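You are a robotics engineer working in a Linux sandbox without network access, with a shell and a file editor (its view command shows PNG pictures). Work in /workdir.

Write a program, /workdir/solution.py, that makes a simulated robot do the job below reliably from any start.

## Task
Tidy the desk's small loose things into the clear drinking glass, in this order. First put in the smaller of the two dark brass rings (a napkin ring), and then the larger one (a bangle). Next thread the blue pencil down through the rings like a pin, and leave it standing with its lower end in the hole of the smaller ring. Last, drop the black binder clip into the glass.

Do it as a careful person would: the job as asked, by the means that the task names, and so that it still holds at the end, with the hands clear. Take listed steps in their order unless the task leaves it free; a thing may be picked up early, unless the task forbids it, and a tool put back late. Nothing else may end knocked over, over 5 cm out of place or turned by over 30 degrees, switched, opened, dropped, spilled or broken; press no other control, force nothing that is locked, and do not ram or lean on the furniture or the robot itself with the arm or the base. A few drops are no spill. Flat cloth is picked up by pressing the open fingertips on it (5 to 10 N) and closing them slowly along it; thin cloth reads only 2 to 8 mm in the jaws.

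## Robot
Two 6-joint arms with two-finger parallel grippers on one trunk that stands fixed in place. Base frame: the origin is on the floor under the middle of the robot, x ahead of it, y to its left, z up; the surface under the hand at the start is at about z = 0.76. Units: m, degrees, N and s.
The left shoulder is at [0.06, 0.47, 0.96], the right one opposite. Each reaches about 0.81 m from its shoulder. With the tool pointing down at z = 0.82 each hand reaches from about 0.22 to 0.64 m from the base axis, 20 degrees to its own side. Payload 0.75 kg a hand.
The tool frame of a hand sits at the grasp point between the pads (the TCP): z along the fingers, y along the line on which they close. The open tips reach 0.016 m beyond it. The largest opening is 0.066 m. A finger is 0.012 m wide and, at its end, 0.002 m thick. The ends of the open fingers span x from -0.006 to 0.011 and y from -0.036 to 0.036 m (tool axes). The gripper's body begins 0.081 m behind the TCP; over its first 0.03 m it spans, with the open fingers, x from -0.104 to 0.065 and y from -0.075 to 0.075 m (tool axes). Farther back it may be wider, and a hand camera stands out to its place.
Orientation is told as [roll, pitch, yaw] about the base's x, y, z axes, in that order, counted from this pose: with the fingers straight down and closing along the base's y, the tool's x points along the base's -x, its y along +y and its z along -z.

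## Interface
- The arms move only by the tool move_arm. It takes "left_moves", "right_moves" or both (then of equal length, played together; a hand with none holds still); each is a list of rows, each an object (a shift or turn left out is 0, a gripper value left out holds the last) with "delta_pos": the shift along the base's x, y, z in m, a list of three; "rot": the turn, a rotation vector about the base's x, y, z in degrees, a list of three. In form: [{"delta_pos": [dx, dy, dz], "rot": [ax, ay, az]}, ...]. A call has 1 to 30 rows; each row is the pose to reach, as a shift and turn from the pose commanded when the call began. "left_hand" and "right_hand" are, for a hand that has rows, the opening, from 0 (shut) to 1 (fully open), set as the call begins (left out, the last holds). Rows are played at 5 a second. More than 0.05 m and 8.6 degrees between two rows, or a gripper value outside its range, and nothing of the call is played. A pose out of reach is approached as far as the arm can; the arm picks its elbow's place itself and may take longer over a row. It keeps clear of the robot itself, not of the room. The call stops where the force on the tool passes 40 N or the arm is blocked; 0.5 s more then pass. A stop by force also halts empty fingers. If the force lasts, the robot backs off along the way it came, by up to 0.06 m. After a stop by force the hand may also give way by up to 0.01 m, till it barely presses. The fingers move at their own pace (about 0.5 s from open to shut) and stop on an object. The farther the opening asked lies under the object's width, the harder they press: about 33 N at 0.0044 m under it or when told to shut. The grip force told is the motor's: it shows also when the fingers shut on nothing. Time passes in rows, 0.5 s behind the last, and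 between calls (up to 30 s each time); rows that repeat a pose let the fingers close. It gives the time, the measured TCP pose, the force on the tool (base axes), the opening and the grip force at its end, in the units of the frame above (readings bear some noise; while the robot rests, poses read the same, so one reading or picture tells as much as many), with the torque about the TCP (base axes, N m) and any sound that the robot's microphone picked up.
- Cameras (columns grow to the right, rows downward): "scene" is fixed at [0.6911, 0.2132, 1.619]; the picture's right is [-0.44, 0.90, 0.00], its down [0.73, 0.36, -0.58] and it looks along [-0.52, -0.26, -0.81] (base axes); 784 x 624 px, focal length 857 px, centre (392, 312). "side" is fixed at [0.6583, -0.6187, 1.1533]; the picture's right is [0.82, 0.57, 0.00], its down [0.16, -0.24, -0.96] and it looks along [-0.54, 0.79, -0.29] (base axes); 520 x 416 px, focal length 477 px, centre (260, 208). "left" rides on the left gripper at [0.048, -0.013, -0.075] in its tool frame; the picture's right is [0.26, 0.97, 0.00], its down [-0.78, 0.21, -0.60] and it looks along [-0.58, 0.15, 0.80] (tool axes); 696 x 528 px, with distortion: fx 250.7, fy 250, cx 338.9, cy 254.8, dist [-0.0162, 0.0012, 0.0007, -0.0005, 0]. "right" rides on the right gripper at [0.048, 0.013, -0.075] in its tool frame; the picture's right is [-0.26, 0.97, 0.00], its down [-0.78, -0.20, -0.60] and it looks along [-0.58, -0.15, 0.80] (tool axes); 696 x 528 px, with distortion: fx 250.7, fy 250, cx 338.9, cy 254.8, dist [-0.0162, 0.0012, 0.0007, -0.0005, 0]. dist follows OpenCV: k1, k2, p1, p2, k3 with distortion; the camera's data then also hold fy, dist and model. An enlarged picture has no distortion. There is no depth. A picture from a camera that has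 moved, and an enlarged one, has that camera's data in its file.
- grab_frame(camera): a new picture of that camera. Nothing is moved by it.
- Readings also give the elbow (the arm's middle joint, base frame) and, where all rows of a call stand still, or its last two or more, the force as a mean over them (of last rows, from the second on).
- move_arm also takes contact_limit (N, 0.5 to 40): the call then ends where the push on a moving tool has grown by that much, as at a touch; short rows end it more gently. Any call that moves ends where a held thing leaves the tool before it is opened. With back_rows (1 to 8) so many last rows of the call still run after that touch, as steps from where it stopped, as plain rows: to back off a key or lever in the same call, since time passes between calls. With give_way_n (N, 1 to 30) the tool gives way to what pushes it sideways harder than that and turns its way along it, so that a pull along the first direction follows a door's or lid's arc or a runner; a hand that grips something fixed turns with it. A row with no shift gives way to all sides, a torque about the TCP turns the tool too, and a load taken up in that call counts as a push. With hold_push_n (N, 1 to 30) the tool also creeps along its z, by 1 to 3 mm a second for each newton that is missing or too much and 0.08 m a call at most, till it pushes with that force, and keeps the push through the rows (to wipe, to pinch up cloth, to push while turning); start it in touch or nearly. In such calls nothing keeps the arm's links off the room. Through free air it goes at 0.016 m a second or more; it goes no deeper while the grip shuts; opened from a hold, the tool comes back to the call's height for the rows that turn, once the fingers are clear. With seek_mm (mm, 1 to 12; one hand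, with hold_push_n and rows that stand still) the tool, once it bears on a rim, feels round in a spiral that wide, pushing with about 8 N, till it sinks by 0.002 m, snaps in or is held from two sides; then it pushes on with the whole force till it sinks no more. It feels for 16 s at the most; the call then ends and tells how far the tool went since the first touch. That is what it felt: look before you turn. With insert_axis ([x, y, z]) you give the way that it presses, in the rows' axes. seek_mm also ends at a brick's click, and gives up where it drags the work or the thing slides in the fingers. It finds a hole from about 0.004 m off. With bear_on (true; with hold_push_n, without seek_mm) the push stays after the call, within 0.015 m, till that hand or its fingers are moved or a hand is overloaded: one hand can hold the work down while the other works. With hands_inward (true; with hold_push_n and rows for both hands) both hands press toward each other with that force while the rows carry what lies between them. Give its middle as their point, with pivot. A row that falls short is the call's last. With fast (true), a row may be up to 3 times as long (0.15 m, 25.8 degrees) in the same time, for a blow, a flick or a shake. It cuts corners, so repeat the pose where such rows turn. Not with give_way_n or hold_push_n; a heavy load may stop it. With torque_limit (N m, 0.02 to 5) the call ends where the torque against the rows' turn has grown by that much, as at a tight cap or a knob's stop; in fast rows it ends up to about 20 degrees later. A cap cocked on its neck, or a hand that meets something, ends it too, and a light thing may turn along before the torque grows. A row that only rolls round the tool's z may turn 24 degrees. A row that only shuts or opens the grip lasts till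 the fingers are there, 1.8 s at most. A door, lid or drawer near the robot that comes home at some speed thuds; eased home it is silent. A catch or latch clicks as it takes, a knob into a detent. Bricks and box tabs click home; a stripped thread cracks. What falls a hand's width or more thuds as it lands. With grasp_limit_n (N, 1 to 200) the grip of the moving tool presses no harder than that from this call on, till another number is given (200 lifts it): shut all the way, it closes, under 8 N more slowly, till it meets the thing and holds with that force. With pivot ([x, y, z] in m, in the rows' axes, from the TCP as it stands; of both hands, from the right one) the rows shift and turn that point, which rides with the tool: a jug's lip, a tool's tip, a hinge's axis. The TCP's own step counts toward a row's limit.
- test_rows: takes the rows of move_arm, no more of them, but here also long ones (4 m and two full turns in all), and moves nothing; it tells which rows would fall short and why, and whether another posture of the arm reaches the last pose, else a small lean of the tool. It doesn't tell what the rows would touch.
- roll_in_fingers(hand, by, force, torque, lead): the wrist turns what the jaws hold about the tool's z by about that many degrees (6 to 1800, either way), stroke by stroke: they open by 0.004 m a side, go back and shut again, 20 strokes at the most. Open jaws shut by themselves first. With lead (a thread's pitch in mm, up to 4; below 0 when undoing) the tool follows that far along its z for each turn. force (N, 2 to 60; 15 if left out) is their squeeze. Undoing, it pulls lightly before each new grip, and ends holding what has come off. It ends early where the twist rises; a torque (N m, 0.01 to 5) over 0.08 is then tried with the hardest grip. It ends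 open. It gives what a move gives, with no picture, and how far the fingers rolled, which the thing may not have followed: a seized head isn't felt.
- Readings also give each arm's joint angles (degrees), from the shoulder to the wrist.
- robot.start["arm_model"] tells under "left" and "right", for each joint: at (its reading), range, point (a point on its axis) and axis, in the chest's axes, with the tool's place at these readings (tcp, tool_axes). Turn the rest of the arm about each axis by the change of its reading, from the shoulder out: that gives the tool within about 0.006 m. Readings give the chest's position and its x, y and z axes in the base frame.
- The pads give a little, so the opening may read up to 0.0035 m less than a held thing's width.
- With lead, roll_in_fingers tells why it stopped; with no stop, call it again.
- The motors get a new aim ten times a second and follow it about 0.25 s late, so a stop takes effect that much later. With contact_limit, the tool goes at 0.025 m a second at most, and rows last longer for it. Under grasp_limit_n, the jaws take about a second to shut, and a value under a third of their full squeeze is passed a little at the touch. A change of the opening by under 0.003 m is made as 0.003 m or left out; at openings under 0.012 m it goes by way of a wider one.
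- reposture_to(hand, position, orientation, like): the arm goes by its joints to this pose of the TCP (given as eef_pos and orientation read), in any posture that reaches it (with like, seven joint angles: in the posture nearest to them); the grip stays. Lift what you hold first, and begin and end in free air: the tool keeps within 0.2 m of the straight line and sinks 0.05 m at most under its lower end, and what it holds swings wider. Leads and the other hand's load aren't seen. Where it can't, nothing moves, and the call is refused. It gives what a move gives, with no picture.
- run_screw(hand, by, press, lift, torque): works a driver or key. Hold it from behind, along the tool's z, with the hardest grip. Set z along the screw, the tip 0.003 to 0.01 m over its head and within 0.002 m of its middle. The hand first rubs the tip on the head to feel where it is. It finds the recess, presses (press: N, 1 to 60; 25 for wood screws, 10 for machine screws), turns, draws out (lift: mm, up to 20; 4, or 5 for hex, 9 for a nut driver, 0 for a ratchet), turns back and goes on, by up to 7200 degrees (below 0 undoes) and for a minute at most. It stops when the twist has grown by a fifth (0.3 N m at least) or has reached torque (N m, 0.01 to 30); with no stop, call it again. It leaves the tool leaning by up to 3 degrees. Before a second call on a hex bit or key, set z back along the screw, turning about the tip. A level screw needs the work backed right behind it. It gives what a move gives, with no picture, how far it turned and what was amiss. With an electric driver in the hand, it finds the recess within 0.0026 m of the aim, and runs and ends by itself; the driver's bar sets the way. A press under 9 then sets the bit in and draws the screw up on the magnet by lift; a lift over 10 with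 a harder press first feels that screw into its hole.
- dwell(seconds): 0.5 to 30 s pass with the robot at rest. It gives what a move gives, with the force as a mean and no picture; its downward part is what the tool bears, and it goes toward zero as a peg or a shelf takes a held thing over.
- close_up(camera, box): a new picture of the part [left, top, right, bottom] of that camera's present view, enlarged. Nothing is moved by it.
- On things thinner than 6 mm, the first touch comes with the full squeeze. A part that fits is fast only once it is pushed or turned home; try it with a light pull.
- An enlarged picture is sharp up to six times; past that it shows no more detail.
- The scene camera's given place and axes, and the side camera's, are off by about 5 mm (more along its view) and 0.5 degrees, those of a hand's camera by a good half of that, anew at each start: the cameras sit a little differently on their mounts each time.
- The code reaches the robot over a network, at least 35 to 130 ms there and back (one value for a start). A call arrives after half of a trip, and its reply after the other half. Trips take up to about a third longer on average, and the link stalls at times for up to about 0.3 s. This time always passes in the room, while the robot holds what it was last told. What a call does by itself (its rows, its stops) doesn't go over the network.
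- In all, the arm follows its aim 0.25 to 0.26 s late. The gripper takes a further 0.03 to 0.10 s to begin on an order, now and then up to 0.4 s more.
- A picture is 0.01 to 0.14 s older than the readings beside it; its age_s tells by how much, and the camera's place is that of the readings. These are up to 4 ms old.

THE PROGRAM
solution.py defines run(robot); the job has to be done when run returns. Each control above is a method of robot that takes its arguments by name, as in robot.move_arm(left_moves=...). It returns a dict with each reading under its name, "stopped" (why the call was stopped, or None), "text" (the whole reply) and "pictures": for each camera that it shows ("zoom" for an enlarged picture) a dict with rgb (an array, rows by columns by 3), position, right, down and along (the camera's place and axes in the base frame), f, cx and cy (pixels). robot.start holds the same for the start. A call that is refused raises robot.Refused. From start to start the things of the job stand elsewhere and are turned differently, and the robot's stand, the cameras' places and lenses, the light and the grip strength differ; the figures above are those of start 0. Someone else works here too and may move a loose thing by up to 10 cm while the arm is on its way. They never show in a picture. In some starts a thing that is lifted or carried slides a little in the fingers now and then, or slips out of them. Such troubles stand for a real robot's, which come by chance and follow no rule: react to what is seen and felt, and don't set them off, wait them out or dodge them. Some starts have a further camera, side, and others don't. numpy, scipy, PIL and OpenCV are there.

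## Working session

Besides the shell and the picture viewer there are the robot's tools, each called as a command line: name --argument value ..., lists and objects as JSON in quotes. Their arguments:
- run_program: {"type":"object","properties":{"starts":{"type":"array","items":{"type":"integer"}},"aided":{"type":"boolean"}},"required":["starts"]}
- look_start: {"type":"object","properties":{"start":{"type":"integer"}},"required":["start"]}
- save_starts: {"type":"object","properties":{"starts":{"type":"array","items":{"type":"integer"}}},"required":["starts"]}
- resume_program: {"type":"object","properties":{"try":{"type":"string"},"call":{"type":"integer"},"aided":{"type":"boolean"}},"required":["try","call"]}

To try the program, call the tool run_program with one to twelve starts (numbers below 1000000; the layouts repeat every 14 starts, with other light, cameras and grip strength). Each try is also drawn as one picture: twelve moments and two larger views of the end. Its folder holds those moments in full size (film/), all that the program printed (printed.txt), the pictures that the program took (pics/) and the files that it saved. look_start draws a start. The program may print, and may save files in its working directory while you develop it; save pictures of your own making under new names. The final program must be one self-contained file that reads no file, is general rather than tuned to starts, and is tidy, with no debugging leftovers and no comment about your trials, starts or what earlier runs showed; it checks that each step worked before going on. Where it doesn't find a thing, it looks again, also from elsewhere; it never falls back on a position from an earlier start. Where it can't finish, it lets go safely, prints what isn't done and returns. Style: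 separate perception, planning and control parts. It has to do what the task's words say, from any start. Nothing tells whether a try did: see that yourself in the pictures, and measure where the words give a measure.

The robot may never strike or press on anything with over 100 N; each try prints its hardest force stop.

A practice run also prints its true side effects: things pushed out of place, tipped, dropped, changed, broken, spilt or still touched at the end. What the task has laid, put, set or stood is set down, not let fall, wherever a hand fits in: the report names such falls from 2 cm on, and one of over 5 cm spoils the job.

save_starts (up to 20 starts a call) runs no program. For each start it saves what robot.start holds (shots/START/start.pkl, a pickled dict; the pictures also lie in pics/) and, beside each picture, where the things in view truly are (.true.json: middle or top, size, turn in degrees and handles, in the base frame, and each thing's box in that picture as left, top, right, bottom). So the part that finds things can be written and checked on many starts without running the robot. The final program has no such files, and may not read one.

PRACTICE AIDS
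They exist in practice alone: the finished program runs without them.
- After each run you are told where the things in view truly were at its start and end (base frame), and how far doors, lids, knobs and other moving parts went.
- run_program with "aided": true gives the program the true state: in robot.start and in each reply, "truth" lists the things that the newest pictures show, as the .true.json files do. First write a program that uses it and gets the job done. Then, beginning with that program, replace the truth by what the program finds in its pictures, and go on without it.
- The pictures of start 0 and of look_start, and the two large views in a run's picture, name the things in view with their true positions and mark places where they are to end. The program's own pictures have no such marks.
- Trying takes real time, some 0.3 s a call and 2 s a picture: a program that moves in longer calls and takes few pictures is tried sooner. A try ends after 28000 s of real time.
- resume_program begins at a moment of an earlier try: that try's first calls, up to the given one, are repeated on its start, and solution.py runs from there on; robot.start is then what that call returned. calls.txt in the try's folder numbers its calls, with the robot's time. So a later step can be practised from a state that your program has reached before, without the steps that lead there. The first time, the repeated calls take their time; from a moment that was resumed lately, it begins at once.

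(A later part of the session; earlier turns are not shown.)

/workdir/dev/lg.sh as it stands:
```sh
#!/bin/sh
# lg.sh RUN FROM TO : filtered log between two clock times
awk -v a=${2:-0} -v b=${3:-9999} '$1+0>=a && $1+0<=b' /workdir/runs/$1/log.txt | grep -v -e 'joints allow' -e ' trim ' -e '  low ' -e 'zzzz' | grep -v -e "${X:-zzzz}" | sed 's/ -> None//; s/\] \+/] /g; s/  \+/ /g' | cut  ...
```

```bash
cd /workdir && cat src/30_plan.py
```

```text
# ======================================================================================
# Planning
# ======================================================================================

# The jaws' opening on the way to a thing, as they hold it, and as they let it go in the glass.
FREE_GAP = {RING: 0.032, BANGLE: 0.036, PENCIL: 0.028, CLIP: 0.05}
HELD_GAP = {RING: 0.012, BANGLE: 0.012, PENCIL: 0.007, CLIP: 0.031}
DROP_GAP = {RING: 0.0175, BANGLE: 0.026, PENCIL: 0.028, CLIP: 0.039}

HIGH_LOOK, LOW_LOOK = 0.11, 0.05
SKIM = 0.0012
PENCIL_RETREAT = 0.08
YAWS = np.arange(0.0, 360.0, 10.0)

GRIPPER_BODY = np.vstack([
    grid([-0.02, 0.02], np.linspace(-0.075, 0.075, 11), [-0.072]),
    grid([-0.04, 0.0, 0.04], np.linspace(-0.075, 0.075, 7), [-0.098]),
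    grid([0.045, 0.068], np.linspace(-0.035, 0.035, 5), [-0.068, -0.1]),
    [[x, y, z] for y in (-0.03, -0.01, 0.01, 0.03)
     for x, z in ((-0.065, -0.088), (-0.085, -0.095), (-0.106, -0.103), (-0.1, -0.15), (-0.06, -0.15))],
    *[circle(0.035, 8) - back * UP for back in (0.13, 0.17, 0.21)]])


def gripper_points(gap, load=None):
    """Points of the gripper in tool axes: first its body, then its fingers, then what they hold."""
    back = np.r_[np.arange(0, 0.06, 0.005), 0.07, 0.08]
    fingers = [finger_edge(back, gap, x, y) for x in (-1, 0, 1) for y in (-1, 1)]
    return np.vstack([GRIPPER_BODY, *fingers, *(load.spine()[:1] if load else ())])


def in_room(points, pos, axes):
    """Points given in tool axes, in the room for one pose or many."""
    return pos[..., None, :] + points @ np.swapaxes(axes, -1, -2)


def arm_points(kin, pos, axes, gap):
    """Points on the gripper and the forearm, in the room for one pose or many."""
    elbow, wrist = kin.chain(kin.joints(pos, axes))[:2]
    fore = np.linspace(wrist, elbow, 12, axis=-2)
    sleeve = [fore + offset for offset in 0.03 * np.vstack([np.eye(3), -np.eye(3)])]
    return np.concatenate([in_room(gripper_points(gap), pos, axes), *sleeve], axis=-2)


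def shaded(points, eye, marks):
    """For some sets of points: the share of some marks that each hides from an eye."""
    rays, lengths = unit(marks - eye), np.linalg.norm(marks - eye, axis=-1)
    along = (points - eye) @ rays.T
    aside = ((points - eye) ** 2).sum(axis=-1, keepdims=True) - along ** 2
    return ((aside < 0.014 ** 2) & (along < lengths)).any(axis=-2).mean(axis=-1)


def strain(kin, pos, axes):
    """How near some poses are to the end of an arm's reach, its joints' stops and a straight wrist."""
    q, stretch = kin.joints(pos, axes), kin.stretch(pos, axes)
    spare = np.minimum(q - kin.limits[:, 0], kin.limits[:, 1] - q)
    shoulder, rolls = spare[..., 1], spare[..., [0, 3, 4, 5]].min(axis=-1)
    excesses = (stretch - 0.92) / 0.025, (8 - shoulder) / 4, (30 - rolls) / 15, (40 - q[..., 4]) / 12
    cost = sum(np.maximum(excess, 0) ** 2 for excess in excesses)
    return np.where((stretch < 0.98) & (shoulder > 2) & (rolls > 6) & (q[..., 4] > 20), cost, np.inf)


def in_rows(kin, path):
    """Thin out a fine path of joint angles to steps that one row of a move can take."""
    pos, axes = kin.pose(path)
    turns = Rotation.from_matrix(axes[1:] @ np.swapaxes(axes[:-1], 1, 2)).magnitude()
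    steps = np.maximum(np.linalg.norm(np.diff(pos, axis=0), axis=1) / 0.025, np.degrees(turns) / 5)
    run = np.r_[0, np.cumsum(steps + 1e-6)]
    marks = np.linspace(0, run[-1], int(run[-1]) + 2)[1:]
    return np.column_stack([np.interp(marks, run, joint) for joint in path.T])


@dataclass
class Grip:
    """A way to take a thing off the desk, with the fingertips skimming the desk.

    Pitch and roll are the tool's. The thing's point lies so many degrees round from the tool's yaw,
    and the fingers take it so far back from that point. Rings are taken by their wall.
    """
    kind: str
    pitch: float
    round: float = 0.0
    back: float = 0.0
    roll: float = 0.0

    def axes(self, yaw):
        return axis_turn(2, yaw) @ axis_turn(0, self.roll) @ tool_axes(0, self.pitch)

    def hold(self):
        """The thing in tool axes."""
        ahead, up = np.array([heading(self.round), UP]) @ self.axes(0)
        corner = abs(up[:2]) @ [0.0058, FREE_GAP[self.kind] / 2]
        over_tip = (REST_Z[self.kind] - DESK_Z - SKIM - corner) / -up[2]
        return Thing(self.kind, TIP - over_tip * UP + self.back * ahead, up if self.kind in RADIUS else ahead)

    @property
    def askew(self):
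        """How far the jaws have to turn the clip as they shut."""
        return np.hypot((self.round + 90) % 180 - 90, 1.5 * self.roll) * (self.kind == CLIP)

    @property
    def serves(self):
        """Whether a thing held so can go into the glass, and not just to another place on the desk."""
        return not self.askew and (self.kind != PENCIL or self.back >= 0.1)

    def pose(self, point, yaw):
        axes = self.axes(yaw)
        return point - axes @ self.hold().point, axes

    def yaw_for(self, thing, otherwise):
        return otherwise if self.kind in RADIUS else azimuth_of(thing.way) - self.round

    def clip_points(self):
        """Points on a held clip's surface, in tool axes."""
        body = np.vstack([CLIP_BODY * [1, share, 1] for share in (1, 0.6, 0.2)])
        wire = np.column_stack([CLIP_WIRE, np.full(len(CLIP_WIRE), -0.002)])
        wire = np.vstack([wire, (wire[1:] + wire[:-1]) / 2])
        return self.hold().point + np.vstack([body, wire]) @ axis_turn(2, self.round).T @ self.axes(0)


LEANS = [-38, -30, -20, -10, 0, 10, 20, 30, 38]
GRIPS = {
    RING: [Grip(RING, *row) for row in grid(range(-20, 21, 10), [-90, 90], [0.019])],
    BANGLE: [Grip(BANGLE, *row) for row in grid(range(-30, 31, 10), [-90, 90], [0.029])],
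    PENCIL: [Grip(PENCIL, *row) for row in grid(LEANS, [0, 180], [0.035, 0.07, 0.1, 0.12, 0.14])],
    CLIP: [Grip(CLIP, *row) for row in grid(LEANS, [-22, 0, 22, 158, 180, 202], [0.001], [-11, 0, 11])],
}


@dataclass
class Pose:
    """A pose of a hand, and what it costs in effort and risk.

    One in the glass is reached by way of stations, from which the hand looks, and then of some inward places.
    """
    pos: np.ndarray = None
    axes: np.ndarray = None
    cost: float = np.inf
    stations: list = field(default_factory=list)
    inward: np.ndarray = field(default_factory=lambda: np.zeros((0, 3)))

    def shifted(self, shift):
        return Pose(self.pos + shift, self.axes, self.cost, [pose.shifted(shift) for pose in self.stations],
                    self.inward + shift)


@dataclass
class Pick:
    """Which arm takes a thing and how; and where it sets it down, if it can't bring it into the glass that way."""
    arm: object = None
    grip: Grip = None
    yaw: float = 0.0
    cost: float = np.inf
    relay: Pose = None


def cheapest(options):
    return min(options, key=lambda option: option.cost)


class Planner:
    """Chooses grips, poses and ways for the arms."""

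    RELAY_COST = 6.0
    SWAY = 0.07

    def __init__(self, rig, room, eyes):
        self.rig, self.room, self.eyes = rig, room, eyes
        self.scene_eye = eyes.sight("scene").position
        self.failed = []
        self.relief = self.line = None

    def review(self):
        """Work out anew what follows from the way the things lie in the glass."""
        self.relief = self.room.relief()
        self.line = self.pencil_line() if {RING, BANGLE} <= self.room.inside else None

    def other_arm(self, arm, also=()):
        """A tree of points on the other arm, as it stands and at some further poses of its hand."""
        other = self.rig.other(arm)
        poses = [(other.pos, other.axes), *also]
        return cKDTree(np.vstack([arm_points(other.kin, *pose, other.gap) for pose in poses]))

    def room_for(self, arm, pos, axes, points, skip=None, hollow=False, wary=False, also=()):
        """For some poses: the room that is left to what must not be touched, and to what had better not be.

        A wary hand keeps clear of the pencil in the glass whichever way that leans.
        """
        placed = in_room(points, pos, axes)
        body = placed[:, :len(GRIPPER_BODY)]
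        fore = np.linspace(*arm.kin.chain(arm.kin.joints(pos, axes))[:2], 6, axis=1)
        other = self.other_arm(arm, also)
        glass = self.room.from_sweep(placed) if wary else self.room.from_glass(placed, hollow, skip)
        firm = [glass, self.room.from_stand(placed), body[..., 2] - DESK_Z - 0.004,
                other.query(placed[:, ::3], distance_upper_bound=0.08)[0] - 0.025,
                self.room.from_glass(fore) - 0.04, other.query(fore, distance_upper_bound=0.12)[0] - 0.065]
        loose = self.room.from_clutter(placed, skip)
        loose[:, :len(GRIPPER_BODY)] = np.minimum(loose, glass)[:, :len(GRIPPER_BODY)]
        loose -= self.SWAY * np.linalg.norm(points - TIP, axis=1)
        return np.min([gaps.min(axis=1) for gaps in firm], axis=0), loose.min(axis=1)

    def cost(self, arm, pos, axes, gap, base=0.0, margin=0.005, load=None, **how):
        """The cost of some poses on top of a base; it is infinite for those that can't be taken."""
        cost = base + strain(arm.kin, pos, axes)
        free = np.isfinite(cost)
        if free.any():
            firm, loose = self.room_for(arm, pos[free], axes[free], gripper_points(gap, load), **how)
            cost[free] += np.where(firm > 0, 10 * np.exp(-np.abs(firm) / margin), np.inf)
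            cost[free] += 6 * np.exp(-np.maximum(loose, -0.02) / 0.008)
        return cost

    # ---- Taking things off the desk

    def desk_cost(self, arm, grip, points, yaws):
        """The cost of having the fingers on the desk at a thing, and of looking at it on the way there."""
        pos, axes = grip.pose(points, yaws)
        gap = FREE_GAP[grip.kind]
        tips = in_room(TIP + np.array([[0, -gap / 2, 0], [0, gap / 2, 0]]), pos, axes)
        over_edge = np.clip((self.room.front + 0.012 - tips[..., 0].min(axis=-1)) / 0.012, 0, 1)
        grazing = max(grip.pitch - 15, 0) / 15
        base = (grip.pitch / 35) ** 2 + (grip.askew / 15) ** 2 + grazing ** 2 + 2 * over_edge
        cost = self.cost(arm, pos, axes, gap, base, skip=grip.kind)
        barred = np.where(np.isfinite(cost), 0, np.inf)
        for back in (LOW_LOOK, HIGH_LOOK):
            lookout = arm.kin.within_reach(pos - back * axes[..., 2], axes)
            cost = np.maximum(cost, self.cost(arm, lookout, axes, gap, barred, skip=grip.kind))
        return cost

    def pick(self, kind):
        """The best way to take a thing to the glass, or else to a place from which it can be taken there."""
        thing = self.room.things[kind]
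        picks, releases = [], []
        for arm in self.rig.arms.values():
            for grip in GRIPS[kind]:
                yaws = np.atleast_1d(grip.yaw_for(thing, YAWS))
                cost = self.desk_cost(arm, grip, thing.point, yaws)
                for tried in self.failed:
                    if tried.arm is arm and tried.grip.kind == kind:
                        apart = (yaws - tried.yaw + 180) % 360 - 180
                        cost = cost + 3 * np.exp(-(apart / 30) ** 2 - ((grip.pitch - tried.grip.pitch) / 15) ** 2)
                picks.append(Pick(arm, grip, yaws[np.argmin(cost)], cost.min()))
                releases.append(self.release(arm, grip).cost if grip.serves else np.inf)
        direct = cheapest(replace(pick, cost=pick.cost + release) for pick, release in zip(picks, releases))
        if direct.cost < min(releases) + self.RELAY_COST + 2:
            return direct
        return cheapest([direct, self.relay(kind, picks, releases)])

    def free_places(self, kind):
        """Places on the desk with room for a thing, and how it is turned at each."""
        room = self.room
        rows = grid(np.arange(0.26, 0.6, 0.04), np.arange(-0.24, 0.25, 0.04), [REST_Z[kind]], np.arange(0, 360, 30))
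        points, turns = rows[:, :3], rows[:, 3]
        shape = Thing(kind, np.zeros(3), UP if kind in RADIUS else heading(0)).spine()[0]
        spines = in_room(shape, points, axis_turn(2, turns))
        gaps = [room.from_clutter(spines, kind), room.from_glass(spines) - 0.01, spines[..., 0] - room.front]
        free = np.min(gaps, axis=(0, 2)) > 0.025
        return points[free], turns[free]

    def resting_place(self, arm, grip):
        """A pose near by in which to set down what a hand holds."""
        points, turns = self.free_places(grip.kind)
        cost = self.desk_cost(arm, grip, points, turns - grip.round) + np.linalg.norm(points - arm.pos, axis=1) / 0.1
        return cheapest([Pose()] + [Pose(*grip.pose(points[i], turns[i] - grip.round), cost[i]) for i in np.argsort(cost)[:1]])

    def relay(self, kind, picks, releases):
        """The best pick that only moves a thing to a free place on the desk."""
        points, turns = self.free_places(kind)
        onward = np.full(len(points), np.inf)
        for index in np.argsort(releases)[:10]:
            arm, grip = picks[index].arm, picks[index].grip
            onward = np.minimum(onward, releases[index] + self.desk_cost(arm, grip, points, turns - grip.round))
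        if kind in RADIUS:
            onward = np.array([onward[(points == point).all(axis=1)].min() for point in points])
        best = np.argsort(onward)[:120]
        options = [Pick()]
        for pick in sorted(picks, key=lambda pick: pick.cost)[:10 if len(best) else 0]:
            yaws = turns[best] - pick.grip.round
            cost = onward[best] + self.desk_cost(pick.arm, pick.grip, points[best], yaws)
            chosen = np.argmin(cost)
            options.append(replace(pick, cost=pick.cost + cost[chosen] + self.RELAY_COST,
                                   relay=Pose(*pick.grip.pose(points[best][chosen], yaws[chosen]))))
        return cheapest(options)

    # ---- Letting things go in the glass

    def release(self, arm, grip):
        """The best pose in which to let go of a thing in the glass."""
        ways = {RING: self.ring_releases, BANGLE: self.bangle_releases,
                PENCIL: self.pencil_releases, CLIP: self.clip_releases}
        pos, axes, cost = ways[grip.kind](arm, grip)
        return self.entry(arm, pos[:, None], axes, cost, HELD_GAP[grip.kind], grip.hold())

    def entry(self, arm, inward, axes, cost, gap, load=None):
        """Of some ways into the glass, the one that is best together with its stations."""
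        best = np.argsort(cost)[:40]
        inward, axes, cost = inward[best], axes[best], cost[best]
        stations = self.stations(arm, inward[:, 0], axes, load)
        cost = cost + 0.5 * np.max([self.cost(arm, *station, gap, load=load, hollow=True, skip=load and load.kind)
                                    for station in stations], axis=0)
        if len(stations) > 1:
            rim = self.room.things[GLASS].point + circle(RADIUS[GLASS], 48)
            seen = self.eyes.sight(arm.side, gap, load).shows((rim - stations[-1][0][:, None]) @ axes).mean(axis=1)
            cost = cost + (np.maximum(0.5 - seen, 0) / 0.06) ** 2
        best = np.argmin(cost)
        stations = [Pose(places[best], turns[best]) for places, turns in stations]
        return Pose(inward[best, -1], axes[best], cost[best], stations, inward[best])

    def stations(self, arm, pos, axes, load):
        """The poses on the way to some poses in the glass: two that look down at it, and one right over it."""
        glass = self.room.things[GLASS].point
        centres, radius = load.spine() if load else (TIP[None], 2 * TUBE)

        def over(places, turns, clearance):
            lowest = (centres @ np.swapaxes(turns, 1, 2))[..., 2].min(axis=1) - radius
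            return at_height(places, np.maximum(places[:, 2], glass[2] + clearance - lowest))

        if load and load.kind == PENCIL:
            return [(over(pos, axes, 0.055), axes)]
        to_eye = axes @ unit([0.13, 0, -1])
        steep = turn(unit(np.cross(to_eye, UP)) * np.maximum(np.degrees(np.arccos(to_eye[:, 2:])) - 45, 0)) @ axes
        lookouts = [over(glass - steep @ [0.022, 0, back], steep, 0.025) for back in (0.12, 0.08)]
        return [(arm.kin.within_reach(places, steep), steep) for places in lookouts] + [(over(pos, axes, 0.012), axes)]

    def lowered(self, arm, grip, axes, point, base):
        """Poses that bring a held thing straight down to some points in the glass, and their cost."""
        pos = point - axes @ grip.hold().point
        return pos, axes, self.cost(arm, pos, axes, DROP_GAP[grip.kind], base, margin=0.002, skip=grip.kind, hollow=True)

    def ring_releases(self, arm, grip):
        """The napkin ring goes in as deep as the fingers fit; it hangs aslant, so that they stand in the middle."""
        yaw, pitch, depth = grid(YAWS, [-10, 0, 10], [0.03, 0.034, 0.038]).T
        axes = turn(17 * heading(yaw + grip.round + 90)) @ tool_axes(yaw, grip.pitch + pitch)
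        point = at_height(self.room.things[GLASS].point + 0.003 * heading(yaw + grip.round), RIM_Z - depth)
        return self.lowered(arm, grip, axes, point, (pitch / 8) ** 2 + (0.038 - depth) / 0.002)

    def bangle_releases(self, arm, grip):
        """The bangle is as wide as the glass, and goes in at a slant, so that the outer finger stays over the rim."""
        yaw, askew = grid(YAWS, [-40, -20, 0, 20, 40]).T
        axes = turn(34 * heading(yaw + grip.round + 90 + askew)) @ tool_axes(yaw, grip.pitch)
        return self.lowered(arm, grip, axes, at_height(self.room.things[GLASS].point, RIM_Z - 0.007), (askew / 30) ** 2)

    def pushing(self, arm, kind):
        """The way on which shut fingertips push the bangle's high side round and down, or the clip through it."""
        things = self.room.things
        centre = at_height(things[GLASS].point, things[BANGLE].point[2])
        high = -unit(things[BANGLE if kind == BANGLE else PENCIL].way * LEVEL)
        if kind == BANGLE:
            slants = np.radians(np.linspace(angle_between(things[BANGLE].way, UP) + 27, 22, 5))[:, None]
            tips = centre + 0.028 * np.cos(slants) * high + RADIUS[BANGLE] * np.sin(slants) * UP
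        else:
            tips = np.linspace(things[CLIP].point + 0.045 * UP, (at_height(things[CLIP].point, centre[2]) + centre) / 2, 5)
        yaw, lean = grid(YAWS, [4, 12, 20]).T
        axes = turn(lean[:, None] * np.cross(high, UP)) @ tool_axes(yaw, 0)
        inward = tips - (axes @ TIP)[:, None]
        base = ((lean - 10) / 10) ** 2 + (heading(yaw + 90) @ high) ** 2
        cost = self.cost(arm, inward[:, -1], axes, 0.0, base, margin=0.002, skip=BANGLE, hollow=True)
        return self.entry(arm, inward, axes, cost, 0.0)

    def pencil_line(self):
        """The pencil as it is to be let go: in the napkin ring, clear of the bangle, and leaning away from the clip."""
        ring, bangle = self.room.things[RING], self.room.things[BANGLE]
        leans = grid(np.arange(-24, 25, 2), np.arange(-24, 25, 2))
        ways = -tipped(leans)[..., 2]
        shafts = ring.point - np.linspace(0.012, 0.1, 30)[:, None, None] * ways
        spare = self.room.from_glass(shafts, hollow=True, skip=PENCIL).min(axis=0) - 0.004
        crossings = ring.point + ways * ((bangle.point - ring.point) @ bangle.way / (ways @ bangle.way))[:, None]
        spare[np.linalg.norm(crossings - bangle.point, axis=1) > RADIUS[BANGLE]] = -1
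        to_clip = unit((self.room.things.get(CLIP, ring).point - ring.point) * LEVEL)
        best = np.argmax(np.minimum(spare, 0.011) - 0.000008 * (leans ** 2).sum(axis=1) + 0.007 * ways @ to_clip)
        return Thing(PENCIL, ring.point, ways[best], spare[best])

    def pencil_releases(self, arm, grip):
        """The pencil is held on its line from the side, so that the scene camera still sees it."""
        hold = grip.hold()
        axes = aimed(tool_axes(YAWS, grip.pitch + (90 if grip.round else -90)), hold.way, self.line.way)
        pos = self.line.point - axes @ hold.point
        hidden = [shaded(arm_points(arm.kin, pos + rise * UP, axes, HELD_GAP[PENCIL]), self.scene_eye, self.marks())
                  for rise in (0.0, 0.06, 0.13)]
        base = 10 * np.mean(hidden, axis=0) + ((grip.back - 0.12) / 0.03) ** 2
        costs = [self.cost(arm, pos - back * axes[..., 2], axes, DROP_GAP[PENCIL], base, margin=0.008, skip=PENCIL)
                 for back in (0.0, PENCIL_RETREAT)]
        return pos, axes, np.max(costs, axis=0)

    def clip_releases(self, arm, grip):
        """The clip is dropped where its middle falls farthest before it meets the bangle or the pencil."""
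        glass = self.room.things[GLASS].point
        upright = np.array([grip.pitch - 90, grip.pitch + 90])
        yaw, pitch = grid(YAWS, np.add.outer(upright, np.arange(-60, 61, 10)).ravel()).T
        yaw, pitch = yaw[abs(pitch) < 65], pitch[abs(pitch) < 65]
        shifts = grid(np.arange(-4, 5) * 0.003, np.arange(-4, 5) * 0.003, [0])
        points = (grip.clip_points() - grip.hold().point) @ np.swapaxes(tool_axes(yaw, pitch), 1, 2)
        cells = (points[:, None] + shifts[:, None])[..., 1::-1] / 0.001 + 60
        landings = (lookup(self.relief, cells, RIM_Z) - points[:, None, :, 2:]).max(axis=2)
        best = np.argmin(landings.mean(axis=-1), axis=1)
        landing = landings[np.arange(len(best)), best]
        index, rise = grid(np.arange(len(best)), [-0.006, 0.002, 0.012]).T
        index = index.astype(int)
        z = np.maximum(RIM_Z + rise, landing[index].max(axis=1))
        aslant = abs(pitch[index, None] - upright).min(axis=1)
        middle = landing.mean(axis=1) + 0.016 * (tool_axes(yaw, pitch) @ grip.hold().way)[:, 2]
        base = (middle[index] - 0.808) / 0.008 + (z - RIM_Z) / 0.01 + (aslant / 18) ** 2
        return self.lowered(arm, grip, tool_axes(yaw[index], pitch[index]), at_height(glass + shifts[best[index]], z), base)

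    # ---- Looking and travelling

    def marks(self):
        """Points on the glass's rim and axis, which a camera has to see to tell what goes on there."""
        glass = self.room.things[GLASS]
        return np.vstack([glass.spine()[0][::2], glass.point + np.linspace(-0.075, 0.03, 8)[:, None] * UP])

    def viewpoint(self, arm, unlike, also=()):
        """A pose from which a hand's camera looks down at the glass, from another side than some eyes do."""
        sight, glass = self.eyes.sight(arm.side), self.room.things[GLASS].point
        marks = np.vstack([self.marks(), glass + np.linspace(0.04, 0.12, 6)[:, None] * UP])
        azimuth, elevation, distance, lift, aside = grid(np.arange(0, 360, 15), [32, 42, 52], [0.19, 0.23, 0.28],
                                                         [14, 28, 42], [-25, 0, 25]).T
        eyes = glass + 0.01 * UP - distance[:, None] * tool_axes(azimuth, 90 - elevation)[..., 2]
        axes = tool_axes(azimuth + aside, 90 - elevation - lift)
        pos = eyes - axes @ sight.position
        missed = 1 - sight.shows((marks - pos[:, None]) @ axes).mean(axis=1)
        base = np.where(missed < 0.4, 15 * missed, np.inf) + (distance - 0.19) / 0.06 + (aside / 35) ** 2
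        for eye in unlike:
            base = base + 8 * (heading(azimuth) @ unit((glass - eye) * LEVEL)) ** 2
        cost = self.cost(arm, pos, axes, FULL_GAP, base, margin=0.018, wary=True, also=also)
        best, other = np.argsort(cost)[:200], self.other_arm(arm, also).data
        cost = (cost[best] + [15 * shaded(other, eye, marks) for eye in eyes[best]]
                + 15 * shaded(arm_points(arm.kin, pos[best], axes[best], FULL_GAP), self.scene_eye, marks))
        best = best[np.argmin(cost)]
        return Pose(pos[best], axes[best], cost.min())

    def route(self, arm, pos, axes, gap, load=None, lowest=0.0):
        """Rows of joint angles to a pose: up as far as need be, across by the joints, and down; or None."""
        kin = arm.kin
        points, skip = gripper_points(max(gap, arm.gap), load), load and load.kind
        routes = []
        for height in np.unique(np.maximum([0.0, 0.88, 0.92, 0.96, 1.0, 1.05, 1.1], lowest)):
            rise, sink = (kin.joints(kin.within_reach(at_height(p, np.linspace(p[2], max(p[2], height), 20)), a), a)
                          for p, a in (kin.pose(arm.q), (pos, axes)))
            rise, sink = (np.clip(part, kin.limits[:, 0] + 4, kin.limits[:, 1] - 4) for part in (rise, sink))
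            cross = np.linspace(rise[-1], sink[-1], 60)
            at, turned = kin.pose(cross)
            over_desk = in_room(points, at, turned)[..., 2].min(axis=1) - DESK_Z
            spaces = np.min([over_desk, *self.room_for(arm, at, turned, points, skip, wary=skip != PENCIL)], axis=0)
            space = spaces.min() - min(spaces[0] - 0.001, 0)
            routes.append((space, np.vstack([arm.q, rise, cross, sink[::-1]])))
            if space > (0.035 if load else 0.025):
                break
        space, path = max(routes, key=lambda route: route[0])
        return in_rows(kin, path) if space > 0 else None
```

```bash
cd /workdir && X='pic\|TEXT' W=190 sh dev/lg.sh 025_start32 95 250
```

```text
 95.3 feel [] -> True | [ 0.3948 -0.0151 0.7781] gap 0.0360 F [8. 9. 2.]
 98.7 grip [0.0000] | [ 0.3959 -0.0147 0.7795] gap 0.0120 F [-0. 0. 1.]
 99.9 take [Pick(right G(bangle p10 r90 b0.029 l0) yaw 70 c0.3 relay None)] | [ 0.3958 -0.0158 0.8051] gap 0.0120 F [-0. -1. -8.]
 99.9 release [right G(bangle p10 r90 b0.029 l0)] -> Pose([0.3358 0.1235 0.8715] yaw 160 p 12 c0.1) 
 105.6 travel [right [0.3062 0.0435 0.9521] yaw 160 p 12 None] | [0.3064 0.0419 0.9524] gap 0.0120 F [11. 18. -0.]
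 105.6 TRUE brass bangle [0.303, 0.024, 0.925] -26.0 33
 105.6 glass [right <bangle [0.301 0.0256 0.9259] [-0.19 -0.52 0.83] s0.00>] -> <glass [0.3267 0.098 0.8546] [0. 0. 1.] s0.76> 
 106.6 TRUE brass bangle [0.3, 0.037, 0.896] -26.0 33
 106.6 glass [right <bangle [0.2984 0.0383 0.8974] [-0.19 -0.52 0.83] s0.00>] -> <glass [0.3288 0.1001 0.8511] [0. 0. 1.] s0.74> 
 110.3 TRUE brass bangle [0.33, 0.097, 0.885] -26.0 32
 110.3 glass [right <bangle [0.3285 0.0993 0.8857] [-0.17 -0.51 0.84] s0.00>] -> <glass [0.3268 0.1061 0.8466] [0. 0. 1.] s0.50> 
 112.7 TRUE brass bangle [0.329, 0.104, 0.884] -26.0 34
 112.7 glass [right <bangle [0.3275 0.106 0.8851] [-0.19 -0.53 0.83] s0.00>] -> <glass [0.328 0.1017 0.85 ] [0. 0. 1.] s0.57> 
 113.5 TRUE brass bangle [0.33, 0.1, 0.884] -26.0 34
 113.5 glass [right <bangle [0.3279 0.1025 0.8849] [-0.2 -0.53 0.83] s0.00>] -> <glass [0.3274 0.1027 0.8521] [0. 0. 1.] s0.52> 
 113.5 hover [right functools.partial(<bound method _wrap.<locals>.w of <<run_pa] -> Pose([0.3329 0.1189 0.8766] yaw 160 p 12 c0.1) | [0.3334 0.1186 0.9115] gap 0.0120 F [12. 23. -2.]
 120.9 grip [0.0260] | [0.3311 0.1192 0.8746] gap 0.0259 F [-0. -2. 4.]
 124.0 put_in [] 
 124.0 bring [bangle] 
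 124.0 viewpoint [right []] -> Pose([0.3167 0.0557 0.9628] yaw 60 p 24 c0.1) 
 129.4 travel [right [0.3167 0.0557 0.9628] yaw 60 p 24 0.0660] | [0.3169 0.0553 0.9636] gap 0.0660 F [ -8. -19. -4.]
 129.4 TRUE brass bangle [0.33, 0.1, 0.85] -26.0 31
 129.4 align 0.49 shift [ 2.4 0.1 -5.6] tilt [-0.3 1.7 0. ] grain 0.34
 129.4 align 0.45 shift [-2. 2.2 0.6] tilt [ 0. -0.8 -0. ] grain 0.47
 129.4 two_views [right [napkin ring] 0.1000] -> [view view] | [0.3169 0.0553 0.9636] gap 0.0660 F [ -8. -19. -4.]
 129.4 fit_ring [<bangle [0.3274 0.1027 0.851 ] [0. 0. 1.] s0.00> [[0] [0] arr(11,)] arr(17,)] -> <bangle [0.3282 0.1035 0.8502] [-0.14 -0.45 0.88] s0.68> 
 129.4 pencil_line [] -> <pencil [0.3254 0.1027 0.7768] [ 0.07 -0.03 -1. ] s0.01> 
 129.4 inspect [bangle] 
 135.6 travel [right [ 0.3 -0.42 1.06] yaw 0 p 0] | [ 0.2998 -0.4196 1.0626] gap 0.0660 F [10. 2. 4.]
 135.6 glass_moved [] -> False 
 135.6 glance [] 
 135.6 pencil_line [] -> <pencil [0.3254 0.1027 0.7768] [ 0.07 -0.03 -1. ] s0.01> 
 147.7 travel [left [0.4242 0.1659 0.8745] yaw 175 p 30 0.0280] | [0.4185 0.1721 0.8755] gap 0.0281 F [ 5. -2. 6.]
 147.7 thing [left pencil] -> <pencil [0.2154 0.1725 0.764 ] [-1. 0.08 0. ] s0.77> 
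 149.2 thing [left pencil] -> <pencil [0.2047 0.1707 0.764 ] [-1. 0.06 0. ] s0.64> 
 150.0 thing [left pencil] -> <pencil [0.2014 0.169 0.764 ] [-1. 0.05 0. ] s0.65> 
 150.0 glass_moved [] -> False 
 156.0 feel [] -> True | [0.3466 0.161 0.7887] gap 0.0281 F [-6. 2. 0.]
 159.4 grip [0.0000] | [0.3471 0.1619 0.7904] gap 0.0060 F [ 2. -1. 1.]
 160.6 take [Pick(left G(pencil p30 r0 b0.14 l0) yaw 175 c6.8 relay None)] | [0.3467 0.1618 0.8165] gap 0.0060 F [ -2. 2. -10.]
 160.6 release [left G(pencil p30 r0 b0.14 l0)] -> Pose([0.325 0.1194 0.9225] yaw 50 p -59 c1.1) 
 172.2 travel [left [0.325 0.1194 1.0567] yaw 50 p -59] | [0.3261 0.1197 1.0567] gap 0.0060 F [13. -7. -2.]
 172.2 viewpoint [right] -> Pose([ 0.2528 -0.055 0.9521] yaw 60 p 16 c2.9) 
 176.8 travel [right [ 0.2528 -0.055 0.9521] yaw 60 p 16 0.0660] | [ 0.2517 -0.0562 0.9513] gap 0.0660 F [ -5. -12. -2.]
 176.8 TRUE napkin ring [0.313, 0.095, 0.778] 102.0 0
 176.8 TRUE tumbler [0.314, 0.096, 0.806] -77.0 0
 176.8 TRUE brass bangle [0.314, 0.096, 0.85] -13.0 30
 176.8 TRUE pencil [0.305, 0.104, 1.007] 5.0 88
 176.8 align 0.51 shift [-11.8 -5.3 -7.6] tilt [-0.5 2.3 0. ] grain 0.47
 176.8 align 0.44 shift [-15.7 -3.2 -0.1] tilt [-2. -1.2 -0. ] grain 0.79
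 176.8 two_views [right [napkin ring] 0.2000] -> [view view] | [ 0.2517 -0.0562 0.9513] gap 0.0660 F [ -5. -12. -2.]
 176.8 fit_ring [<bangle [0.3274 0.1027 0.851 ] [0. 0. 1.] s0.00> [[0] [0] arr(11,)] arr(17,)] -> <bangle [0.3274 0.1047 0.8502] [-0.06 -0.47 0.88] s0.60> 
 176.8 pencil_line [] -> <pencil [0.3254 0.1027 0.7768] [ 0.07 -0.03 -1. ] s0.01> 
 176.8 fit_upright_pencil [<pencil [0.3268 0.1036 0.9119] [ 0.07 -0.03 -1. ] s0.00> 0.0150] -> <pencil [0.3212 0.1157 0.9213] [ 0.05 -0.02 -1. ] s2.00> 
 179.2 TRUE pencil [0.3, 0.098, 0.963] 3.0 88
 179.2 align 0.56 shift [-11.7 -5.5 -7.9] tilt [-0.8 2.3 0. ] grain 0.40
 179.2 TRUE pencil [0.3, 0.097, 0.962] 3.0 88
 179.2 align 0.50 shift [-15.6 -2.2 -0.7] tilt [-1.5 -0.8 0. ] grain 0.58
 179.2 fit_upright_pencil [<pencil [0.3183 0.1072 0.8768] [ 0.05 -0.02 -1. ] s2.00> 0.0040] -> <pencil [0.3173 0.1074 0.8743] [ 0.04 -0.03 -1. ] s2.00> 
 183.2 TRUE pencil [0.302, 0.095, 0.915] 9.0 88
 183.2 align 0.55 shift [-11.1 -5.9 -8.9] tilt [-0.8 2.3 0. ] grain 0.40
 183.2 TRUE pencil [0.302, 0.095, 0.915] 8.0 88
 183.2 align 0.49 shift [-16.1 -1.9 -0.9] tilt [-0.8 -0.5 0. ] grain 0.58
 183.2 fit_upright_pencil [<pencil [0.3209 0.104 0.8259] [ 0.04 -0.02 -1. ] s2.00> 0.0040] -> <pencil [0.3194 0.1035 0.8247] [ 0.03 -0.02 -1. ] s2.00> 
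 185.9 TRUE pencil [0.305, 0.097, 0.888] 1.0 88
 185.9 align 0.51 shift [-11.7 -5.5 -7.9] tilt [-0.8 2. -0. ] grain 0.40
 185.9 TRUE pencil [0.305, 0.096, 0.888] 1.0 88
 185.9 align 0.48 shift [-16.2 -2.9 -0.2] tilt [-1.1 -0.8 -0. ] grain 0.58
 185.9 fit_upright_pencil [<pencil [0.3239 0.1039 0.7976] [ 0.04 -0.02 -1. ] s2.00> 0.0040] -> <pencil [0.3223 0.1038 0.8008] [ 0.04 -0.03 -1. ] s2.00> 
 188.6 TRUE pencil [0.309, 0.095, 0.863] 1.0 88
 188.6 align 0.45 shift [ -9.1 -7.2 -13. ] tilt [-0.9 0.8 0. ] grain 0.40
 188.6 TRUE pencil [0.309, 0.095, 0.863] 0.0 88
 188.6 align 0.46 shift [-16.8 -1.4 -0.8] tilt [-1.1 -0. -0. ] grain 0.58
 188.6 fit_upright_pencil [<pencil [0.327 0.1018 0.7749] [ 0.04 -0.03 -1. ] s2.00> 0.0040] -> <pencil [0.3258 0.1021 0.7727] [ 0.03 -0.01 -1. ] s2.00> 
 190.4 grip [0.0280] | [0.3368 0.1059 0.9121] gap 0.0278 F [-10. 6. 4.]
 197.6 travel [left [0.3 0.42 1.06] yaw 0 p 0] | [0.2997 0.4182 1.0634] gap 0.0278 F [13. -3. 5.]
 197.6 thread [] 
 197.6 bring [pencil] 
 197.6 viewpoint [right []] -> Pose([ 0.274 -0.0183 0.9256] yaw 60 p 16 c1.1) 
 199.1 travel [right [ 0.274 -0.0183 0.9256] yaw 60 p 16 0.0660] | [ 0.2737 -0.0201 0.9247] gap 0.0660 F [ -7. -13. -2.]
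 199.1 TRUE napkin ring [0.317, 0.101, 0.778] 108.0 0
 199.1 TRUE brass bangle [0.314, 0.097, 0.824] -3.0 77
 199.1 TRUE pencil [0.29, 0.082, 0.845] 37.0 65
 199.1 align 0.43 shift [-12.9 -4.7 -6.3] tilt [-2.3 3.9 -0. ] grain 0.34
 199.1 align 0.40 shift [-10.3 3.5 -6.3] tilt [-2.3 -0. 0. ] grain 0.47
 199.1 two_views [right [napkin ring] 0.1000] -> [view view] | [ 0.2737 -0.0201 0.9247] gap 0.0660 F [ -7. -13. -2.]
 199.1 fit_ring [<bangle [0.3274 0.1027 0.851 ] [0. 0. 1.] s0.00> [[0] [0] arr(11,)] arr(17,)] -> <bangle [0.3254 0.1067 0.8242] [-0.06 -0.94 0.34] s0.45> 
 199.1 fit_standing_pencil [[0.3274 0.1027 0.772 ]] -> <pencil [0.3311 0.139 0.7738] [ 0.28 0.58 -0.76] s0.63> 
 199.1 pencil_line [] -> <pencil [0.3254 0.1027 0.7768] [ 0.1 -0.07 -0.99] s-0.00> 
 199.1 inspect [pencil] 
 206.0 travel [right [ 0.3 -0.42 1.06] yaw 0 p 0] | [ 0.301 -0.4199 1.0626] gap 0.0660 F [11. 3. 4.]
 206.0 glass_moved [] -> False 
 206.0 glance [] 
 206.0 pencil_line [] -> <pencil [0.3083 0.1 0.7768] [ 0.1 -0.07 -0.99] s-0.00> 
 215.4 travel [right [ 0.4709 -0.0512 0.872 ] yaw 269 p -30 0.0500] | [ 0.472 -0.0521 0.8677] gap 0.0499 F [-14. -11. 2.]
 215.4 thing [right binder clip] -> <binder [0.4713 0.0129 0.766 ] [-0. -1. 0.] s0.62> 
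 247.1 TRUE binder clip [0.46, 0.053, 0.768] -179.0 0
 247.1 thing [right binder clip] -> <binder [0.4609 0.0713 0.766 ] [ 0.02 -1. 0. ] s0.62> 
 247.1 take !! Trouble the binder clip has moved
 247.1 bring !! Trouble the binder clip has moved
 247.1 PRINT the binder clip has moved
```

```bash
cd /workdir && grep 'TRUE' runs/025_start32/log.txt | head -5; X='pic\|TEXT' W=170 sh dev/lg.sh 025_start32 247 500 | grep -v -e pencil_line -e 'glass_moved' -e 'TRUE binder'
```

```text
   2.6   TRUE napkin ring [0.333, -0.12, 0.766] -119.0 0
   2.6   TRUE tumbler [0.33, 0.1, 0.806] -90.0 0
   2.6   TRUE brass bangle [0.37, -0.009, 0.766] -115.0 0
   2.6   TRUE pencil [0.314, 0.17, 0.764] 174.0 0
   2.6   TRUE binder clip [0.472, -0.007, 0.768] 180.0 0
 247.1 thing [right binder clip] -> <binder [0.4609 0.0713 0.766 ] [ 0.02 -1. 0. ] s0.62> 
 247.1 take !! Trouble the binder clip has moved
 247.1 bring !! Trouble the binder clip has moved
 247.1 PRINT the binder clip has moved
 254.2 travel [right [ 0.3 -0.42 1.06] yaw 0 p 0] | [ 0.3009 -0.4194 1.0609] gap 0.0499 F [11. 3. 4.]
 254.2 glance [] 
 264.0 travel [left [0.4694 0.1628 0.8625] yaw 83 p -38 0.0500] | [0.4697 0.1635 0.861 ] gap 0.0499 F [-16. 8. 3.]
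 264.0 thing [left binder clip] -> <binder [0.474 0.0608 0.766 ] [ 0.1 -1. 0. ] s0.57> 
 265.9 thing [left binder clip] -> <binder [0.4709 0.0733 0.766 ] [ 0.15 -0.99 0. ] s0.59> 
 267.3 thing [left binder clip] -> <binder [0.4734 0.0719 0.766 ] [ 0.11 -0.99 0. ] s0.57> 
 276.8 feel [] -> True | [0.4772 0.0833 0.785 ] gap 0.0499 F [11. -5. -1.]
 280.9 grip [0.0000] | [0.4708 0.0834 0.7863] gap 0.0312 F [-0. -0. -1.]
 282.3 take [Pick(left G(binder p-38 r180 b0.001 l0) yaw -278 c10.4 relay None)] | [0.4713 0.0839 0.814 ] gap 0.0312 F [ 14. -8. -10.]
 282.3 release [left G(binder p-38 r180 b0.001 l0)] -> Pose([0.3183 0.0996 0.874 ] yaw 260 p 62 c1.9) 
 295.3 travel [left [0.32 0.155 0.9595] yaw 260 p 38 None] | [0.3168 0.1572 0.9615] gap 0.0312 F [ 3. -0. 7.]
 295.3 glass [left <binder [0.3156 0.1509 0.9475] [ 0.05 0.25 -0.97] s0.00>] -> <glass [0.3307 0.0834 0.8563] [0. 0. 1.] s0.51> 
 296.9 glass [left <binder [0.3335 0.1106 0.9173] [ 0.04 0.25 -0.97] s0.00>] -> <glass [0.3272 0.0931 0.8632] [0. 0. 1.] s0.53> 
 300.1 glass [left <binder [0.3328 0.0815 0.9092] [-0.03 -0.16 -0.99] s0.00>] -> <glass [0.3374 0.0991 0.8527] [0. 0. 1.] s0.39> 
 302.6 glass [left <binder [0.3439 0.0872 0.9094] [-0.03 -0.17 -0.98] s0.00>] 
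 302.6 glance [] 
 302.6 release [left G(binder p-38 r180 b0.001 l0)] -> Pose([0.3454 0.0987 0.874 ] yaw 260 p 62 c1.9) 
 307.8 travel [left [0.3471 0.154 0.9595] yaw 260 p 38 None] | [0.345 0.1559 0.9617] gap 0.0310 F [ 1. -2. 7.]
 307.8 glass [left <binder [0.3438 0.1496 0.9477] [ 0.05 0.25 -0.97] s0.00>] -> <glass [0.3233 0.0707 0.8507] [0. 0. 1.] s0.41> 
 307.8 release [left G(binder p-38 r180 b0.001 l0)] -> Pose([0.3313 0.0702 0.874 ] yaw 260 p 62 c1.9) 
 311.6 travel [left [0.333 0.1256 0.9595] yaw 260 p 38 None] | [0.3331 0.1242 0.9637] gap 0.0310 F [4. 0. 6.]
 311.6 glass [left <binder [0.332 0.1178 0.9497] [ 0.05 0.25 -0.97] s0.00>] -> <glass [0.3261 0.0918 0.8617] [0. 0. 1.] s0.57> 
 313.1 glass [left <binder [0.331 0.1165 0.9216] [ 0.05 0.24 -0.97] s0.00>] -> <glass [0.3274 0.0939 0.863 ] [0. 0. 1.] s0.51> 
 317.9 glass [left <binder [0.3338 0.082 0.9101] [-0.04 -0.15 -0.99] s0.00>] -> <glass [0.3362 0.1015 0.853 ] [0. 0. 1.] s0.42> 
 317.9 release [left G(binder p-38 r180 b0.001 l0)] -> Pose([0.3443 0.1011 0.874 ] yaw 260 p 62 c1.9) 
 323.3 travel [left [0.3459 0.1565 0.9595] yaw 260 p 38 None] | [0.3449 0.1585 0.9646] gap 0.0310 F [ 3. -2. 6.]
 323.3 glass [left <binder [0.3437 0.1521 0.9506] [ 0.05 0.25 -0.97] s0.00>] 
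 323.3 glance [] 
 323.3 hover !! Trouble the glass does not stand still, or is not to be seen
 323.3 put_in !! Trouble the glass does not stand still, or is not to be seen
 323.3 PRINT the glass does not stand still, or is not to be seen; trying again
 323.3 glance [] 
 323.3 release [left G(binder p-38 r180 b0.001 l0)] -> Pose([0.3187 0.0997 0.874 ] yaw 260 p 62 c1.9) 
 327.9 travel [left [0.3204 0.155 0.9595] yaw 260 p 38 None] | [0.3172 0.1568 0.9591] gap 0.0310 F [ 2. -1. 7.]
 327.9 glass [left <binder [0.316 0.1505 0.9451] [ 0.04 0.25 -0.97] s0.00>] -> <glass [0.3275 0.0926 0.8651] [0. 0. 1.] s0.49> 
 329.6 glass [left <binder [0.3306 0.12 0.9184] [ 0.04 0.26 -0.97] s0.00>] -> <glass [0.3277 0.0922 0.8608] [0. 0. 1.] s0.49> 
 334.6 glass [left <binder [0.3342 0.0804 0.9089] [-0.03 -0.16 -0.99] s0.00>] -> <glass [0.3357 0.0839 0.8458] [0. 0. 1.] s0.46> 
 338.7 glass [left <binder [0.342 0.0713 0.9091] [-0.03 -0.17 -0.99] s0.00>] -> <glass [0.3335 0.0982 0.8491] [0. 0. 1.] s0.58> 
 338.7 release [left G(binder p-38 r180 b0.001 l0)] -> Pose([0.3416 0.0978 0.874 ] yaw 260 p 62 c1.9) 
 344.0 travel [left [0.3432 0.1531 0.9595] yaw 260 p 38 None] | [0.3415 0.1542 0.9627] gap 0.0310 F [ 3. -1. 7.]
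 344.0 glass [left <binder [0.3403 0.1479 0.9487] [ 0.05 0.25 -0.97] s0.00>] 
 344.0 glance [] 
 344.0 release [left G(binder p-38 r180 b0.001 l0)] -> Pose([0.3185 0.0997 0.874 ] yaw 260 p 62 c1.9) 
 347.9 travel [left [0.3202 0.1551 0.9595] yaw 260 p 38 None] | [0.3186 0.1552 0.9661] gap 0.0310 F [ 3. -0. 7.]
 347.9 glass [left <binder [0.3175 0.1488 0.9521] [ 0.05 0.25 -0.97] s0.00>] -> <glass [0.328 0.0911 0.8622] [0. 0. 1.] s0.53> 
 349.6 glass [left <binder [0.3296 0.1166 0.919 ] [ 0.04 0.25 -0.97] s0.00>] -> <glass [0.3275 0.093 0.8624] [0. 0. 1.] s0.51> 
 354.5 glass [left <binder [0.3336 0.0805 0.9103] [-0.03 -0.16 -0.99] s0.00>] -> <glass [0.3365 0.102 0.8535] [0. 0. 1.] s0.43> 
 356.7 glass [left <binder [0.3425 0.0897 0.909 ] [-0.03 -0.17 -0.98] s0.00>] 
 356.7 glance [] 
 356.7 release [left G(binder p-38 r180 b0.001 l0)] -> Pose([0.3445 0.1015 0.874 ] yaw 260 p 62 c1.9) 
 362.0 travel [left [0.3461 0.1569 0.9595] yaw 260 p 38 None] | [0.344 0.1586 0.9628] gap 0.0310 F [ 3. -1. 7.]
 362.0 glass [left <binder [0.3428 0.1523 0.9488] [ 0.05 0.25 -0.97] s0.00>] 
 362.0 glance [] 
 362.0 hover !! Trouble the glass does not stand still, or is not to be seen
 362.0 put_in !! Trouble the glass does not stand still, or is not to be seen
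 362.0 bring !! Trouble the glass does not stand still, or is not to be seen
 362.0 PRINT the glass does not stand still, or is not to be seen
 373.3 travel [left [ 0.3697 -0.1141 0.8158] yaw 150 p -38] | [ 0.3666 -0.1117 0.8174] gap 0.0310 F [ 2. -4. 6.]
 387.4 feel [] -> True | [ 0.3706 -0.1194 0.7727] gap 0.0310 F [-6. 18. 1.]
 391.0 grip [0.0500] | [ 0.3702 -0.1149 0.7762] gap 0.0499 F [-4. 8. -6.]
 392.5 set_down [Pose([ 0.3697 -0.1141 0.7758] yaw 150 p -38 c5.7)] 
 404.5 travel [left [0.3 0.42 1.06] yaw 0 p 0] | [0.3009 0.4218 1.0621] gap 0.0499 F [14. -3. 5.]
 404.5 glance [] 
 419.4 travel [right [ 0.3179 -0.0964 0.8807] yaw 141 p -20 0.0500] | [ 0.317 -0.0947 0.8823] gap 0.0499 F [2. 3. 4.]
 419.4 thing [right binder clip] -> <binder [ 0.3543 -0.1269 0.766 ] [ 0.77 -0.63 0. ] s0.68> 
 421.4 thing [right binder clip] -> <binder [ 0.3546 -0.1286 0.766 ] [ 0.77 -0.63 0. ] s0.66> 
 432.8 feel [] -> True | [ 0.348 -0.1236 0.7753] gap 0.0494 F [-5. -5. 1.]
 436.1 grip [0.0000] | [ 0.3499 -0.1232 0.7779] gap 0.0307 F [-2. -5. -0.]
 437.4 take [Pick(right G(binder p-20 r180 b0.001 l0) yaw -219 c4.5 relay None)] | [ 0.3498 -0.1234 0.8052] gap 0.0307 F [-1. -1. -9.]
 437.4 release [right G(binder p-20 r180 b0.001 l0)] -> Pose([0.3458 0.0807 0.8737] yaw 110 p 60 c3.4) 
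 444.6 travel [right [0.3555 0.0496 0.9595] yaw 110 p 38 None] | [0.3582 0.0496 0.9599] gap 0.0307 F [2. 2. 4.]
 444.6 glass [right <binder [0.3565 0.0547 0.9472] [ 0.19 -0.5 -0.84] s0.00>] -> <glass [0.3071 0.1027 0.8483] [0. 0. 1.] s0.42> 
 446.7 glass [right <binder [0.3135 0.0754 0.9137] [ 0.18 -0.51 -0.84] s0.00>] -> <glass [0.3138 0.1022 0.8448] [0. 0. 1.] s0.65> 
 451.5 glass [right <binder [0.3197 0.0902 0.9087] [ 0.07 -0.18 -0.98] s0.00>] -> <glass [0.3143 0.0933 0.8502] [0. 0. 1.] s0.59> 
 455.5 glass [right <binder [0.3206 0.0806 0.9103] [ 0.06 -0.16 -0.99] s0.00>] -> <glass [0.3133 0.0951 0.8496] [0. 0. 1.] s0.62> 
 455.5 hover [right functools.partial(<bound method _wrap.<locals>.w of <<run_pa] -> Pose([0.3226 0.0739 0.8762] yaw 110 p 60 c3.4) | [0.3239 0.0714 0.9199] gap 0.0307 F 
 461.9 grip [0.0390] | [0.324 0.0735 0.8753] gap 0.0389 F [-10. -10. 4.]
 465.2 put_in [] 
 465.2 bring [binder clip] 
 473.0 travel [right [ 0.3 -0.42 1.06] yaw 0 p 0] | [ 0.301 -0.4198 1.0599] gap 0.0389 F [11. 3. 4.]
 473.0 TRUE napkin ring [0.318, 0.101, 0.778] 107.0 0
 473.0 TRUE pencil [0.289, 0.083, 0.845] 36.0 69
 473.0 glance [] 
 473.0 viewpoint [left []] -> Pose([0.3879 0.2021 0.9252] yaw 240 p 16 c1.1) 
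 480.4 travel [left [0.3879 0.2021 0.9252] yaw 240 p 16 0.0660] | [0.3869 0.2 0.9256] gap 0.0660 F [-13. 8. -0.]
 480.4 align 0.34 shift [ 4.4 10.5 -1.6] tilt [-1.7 -0.3 -0. ] grain 0.34
 480.4 align 0.41 shift [11.9 0.6 12.6] tilt [-0.5 1.7 0. ] grain 0.44
 480.4 two_views [left [napkin ring] 0.1000] -> [view view] | [0.3869 0.2 0.9256] gap 0.0660 F [-13. 8. -0.]
 480.4 fit_ring [<bangle [0.3133 0.0951 0.851 ] [0. 0. 1.] s0.00> [[0] [0] arr(11,)] arr(17,)] -> <bangle [0.3093 0.0923 0.8222] [-0.06 -0.94 0.34] s0.56> 
 480.4 fit_dark_lump [binder clip [0.3133 0.0951 0.772 ]] -> <binder [0.3103 0.0711 0.811 ] [0. 0. 1.] s0.46> 
 480.4 fit_standing_pencil [[0.3133 0.0951 0.772 ]] -> <pencil [0.3218 0.1052 0.772 ] [ 0.43 0.31 -0.85] s1.40> 
 480.4 inspect [binder clip] 
 488.6 travel [left [0.3 0.42 1.06] yaw 0 p 0] | [0.3008 0.4199 1.0618] gap 0.0660 F [14. -2. 5.]
 488.6 END [<glass [0.3133 0.0951 0.851 ] [0. 0. 1.] s0.74> <napkin [0.3113 0.0951 0.7768] [-0.1 0.14 0.98] s0.53> <bangle [0.3093 0.0923 0.8222] [-0.06 -0.94 0.34] s0.56
```

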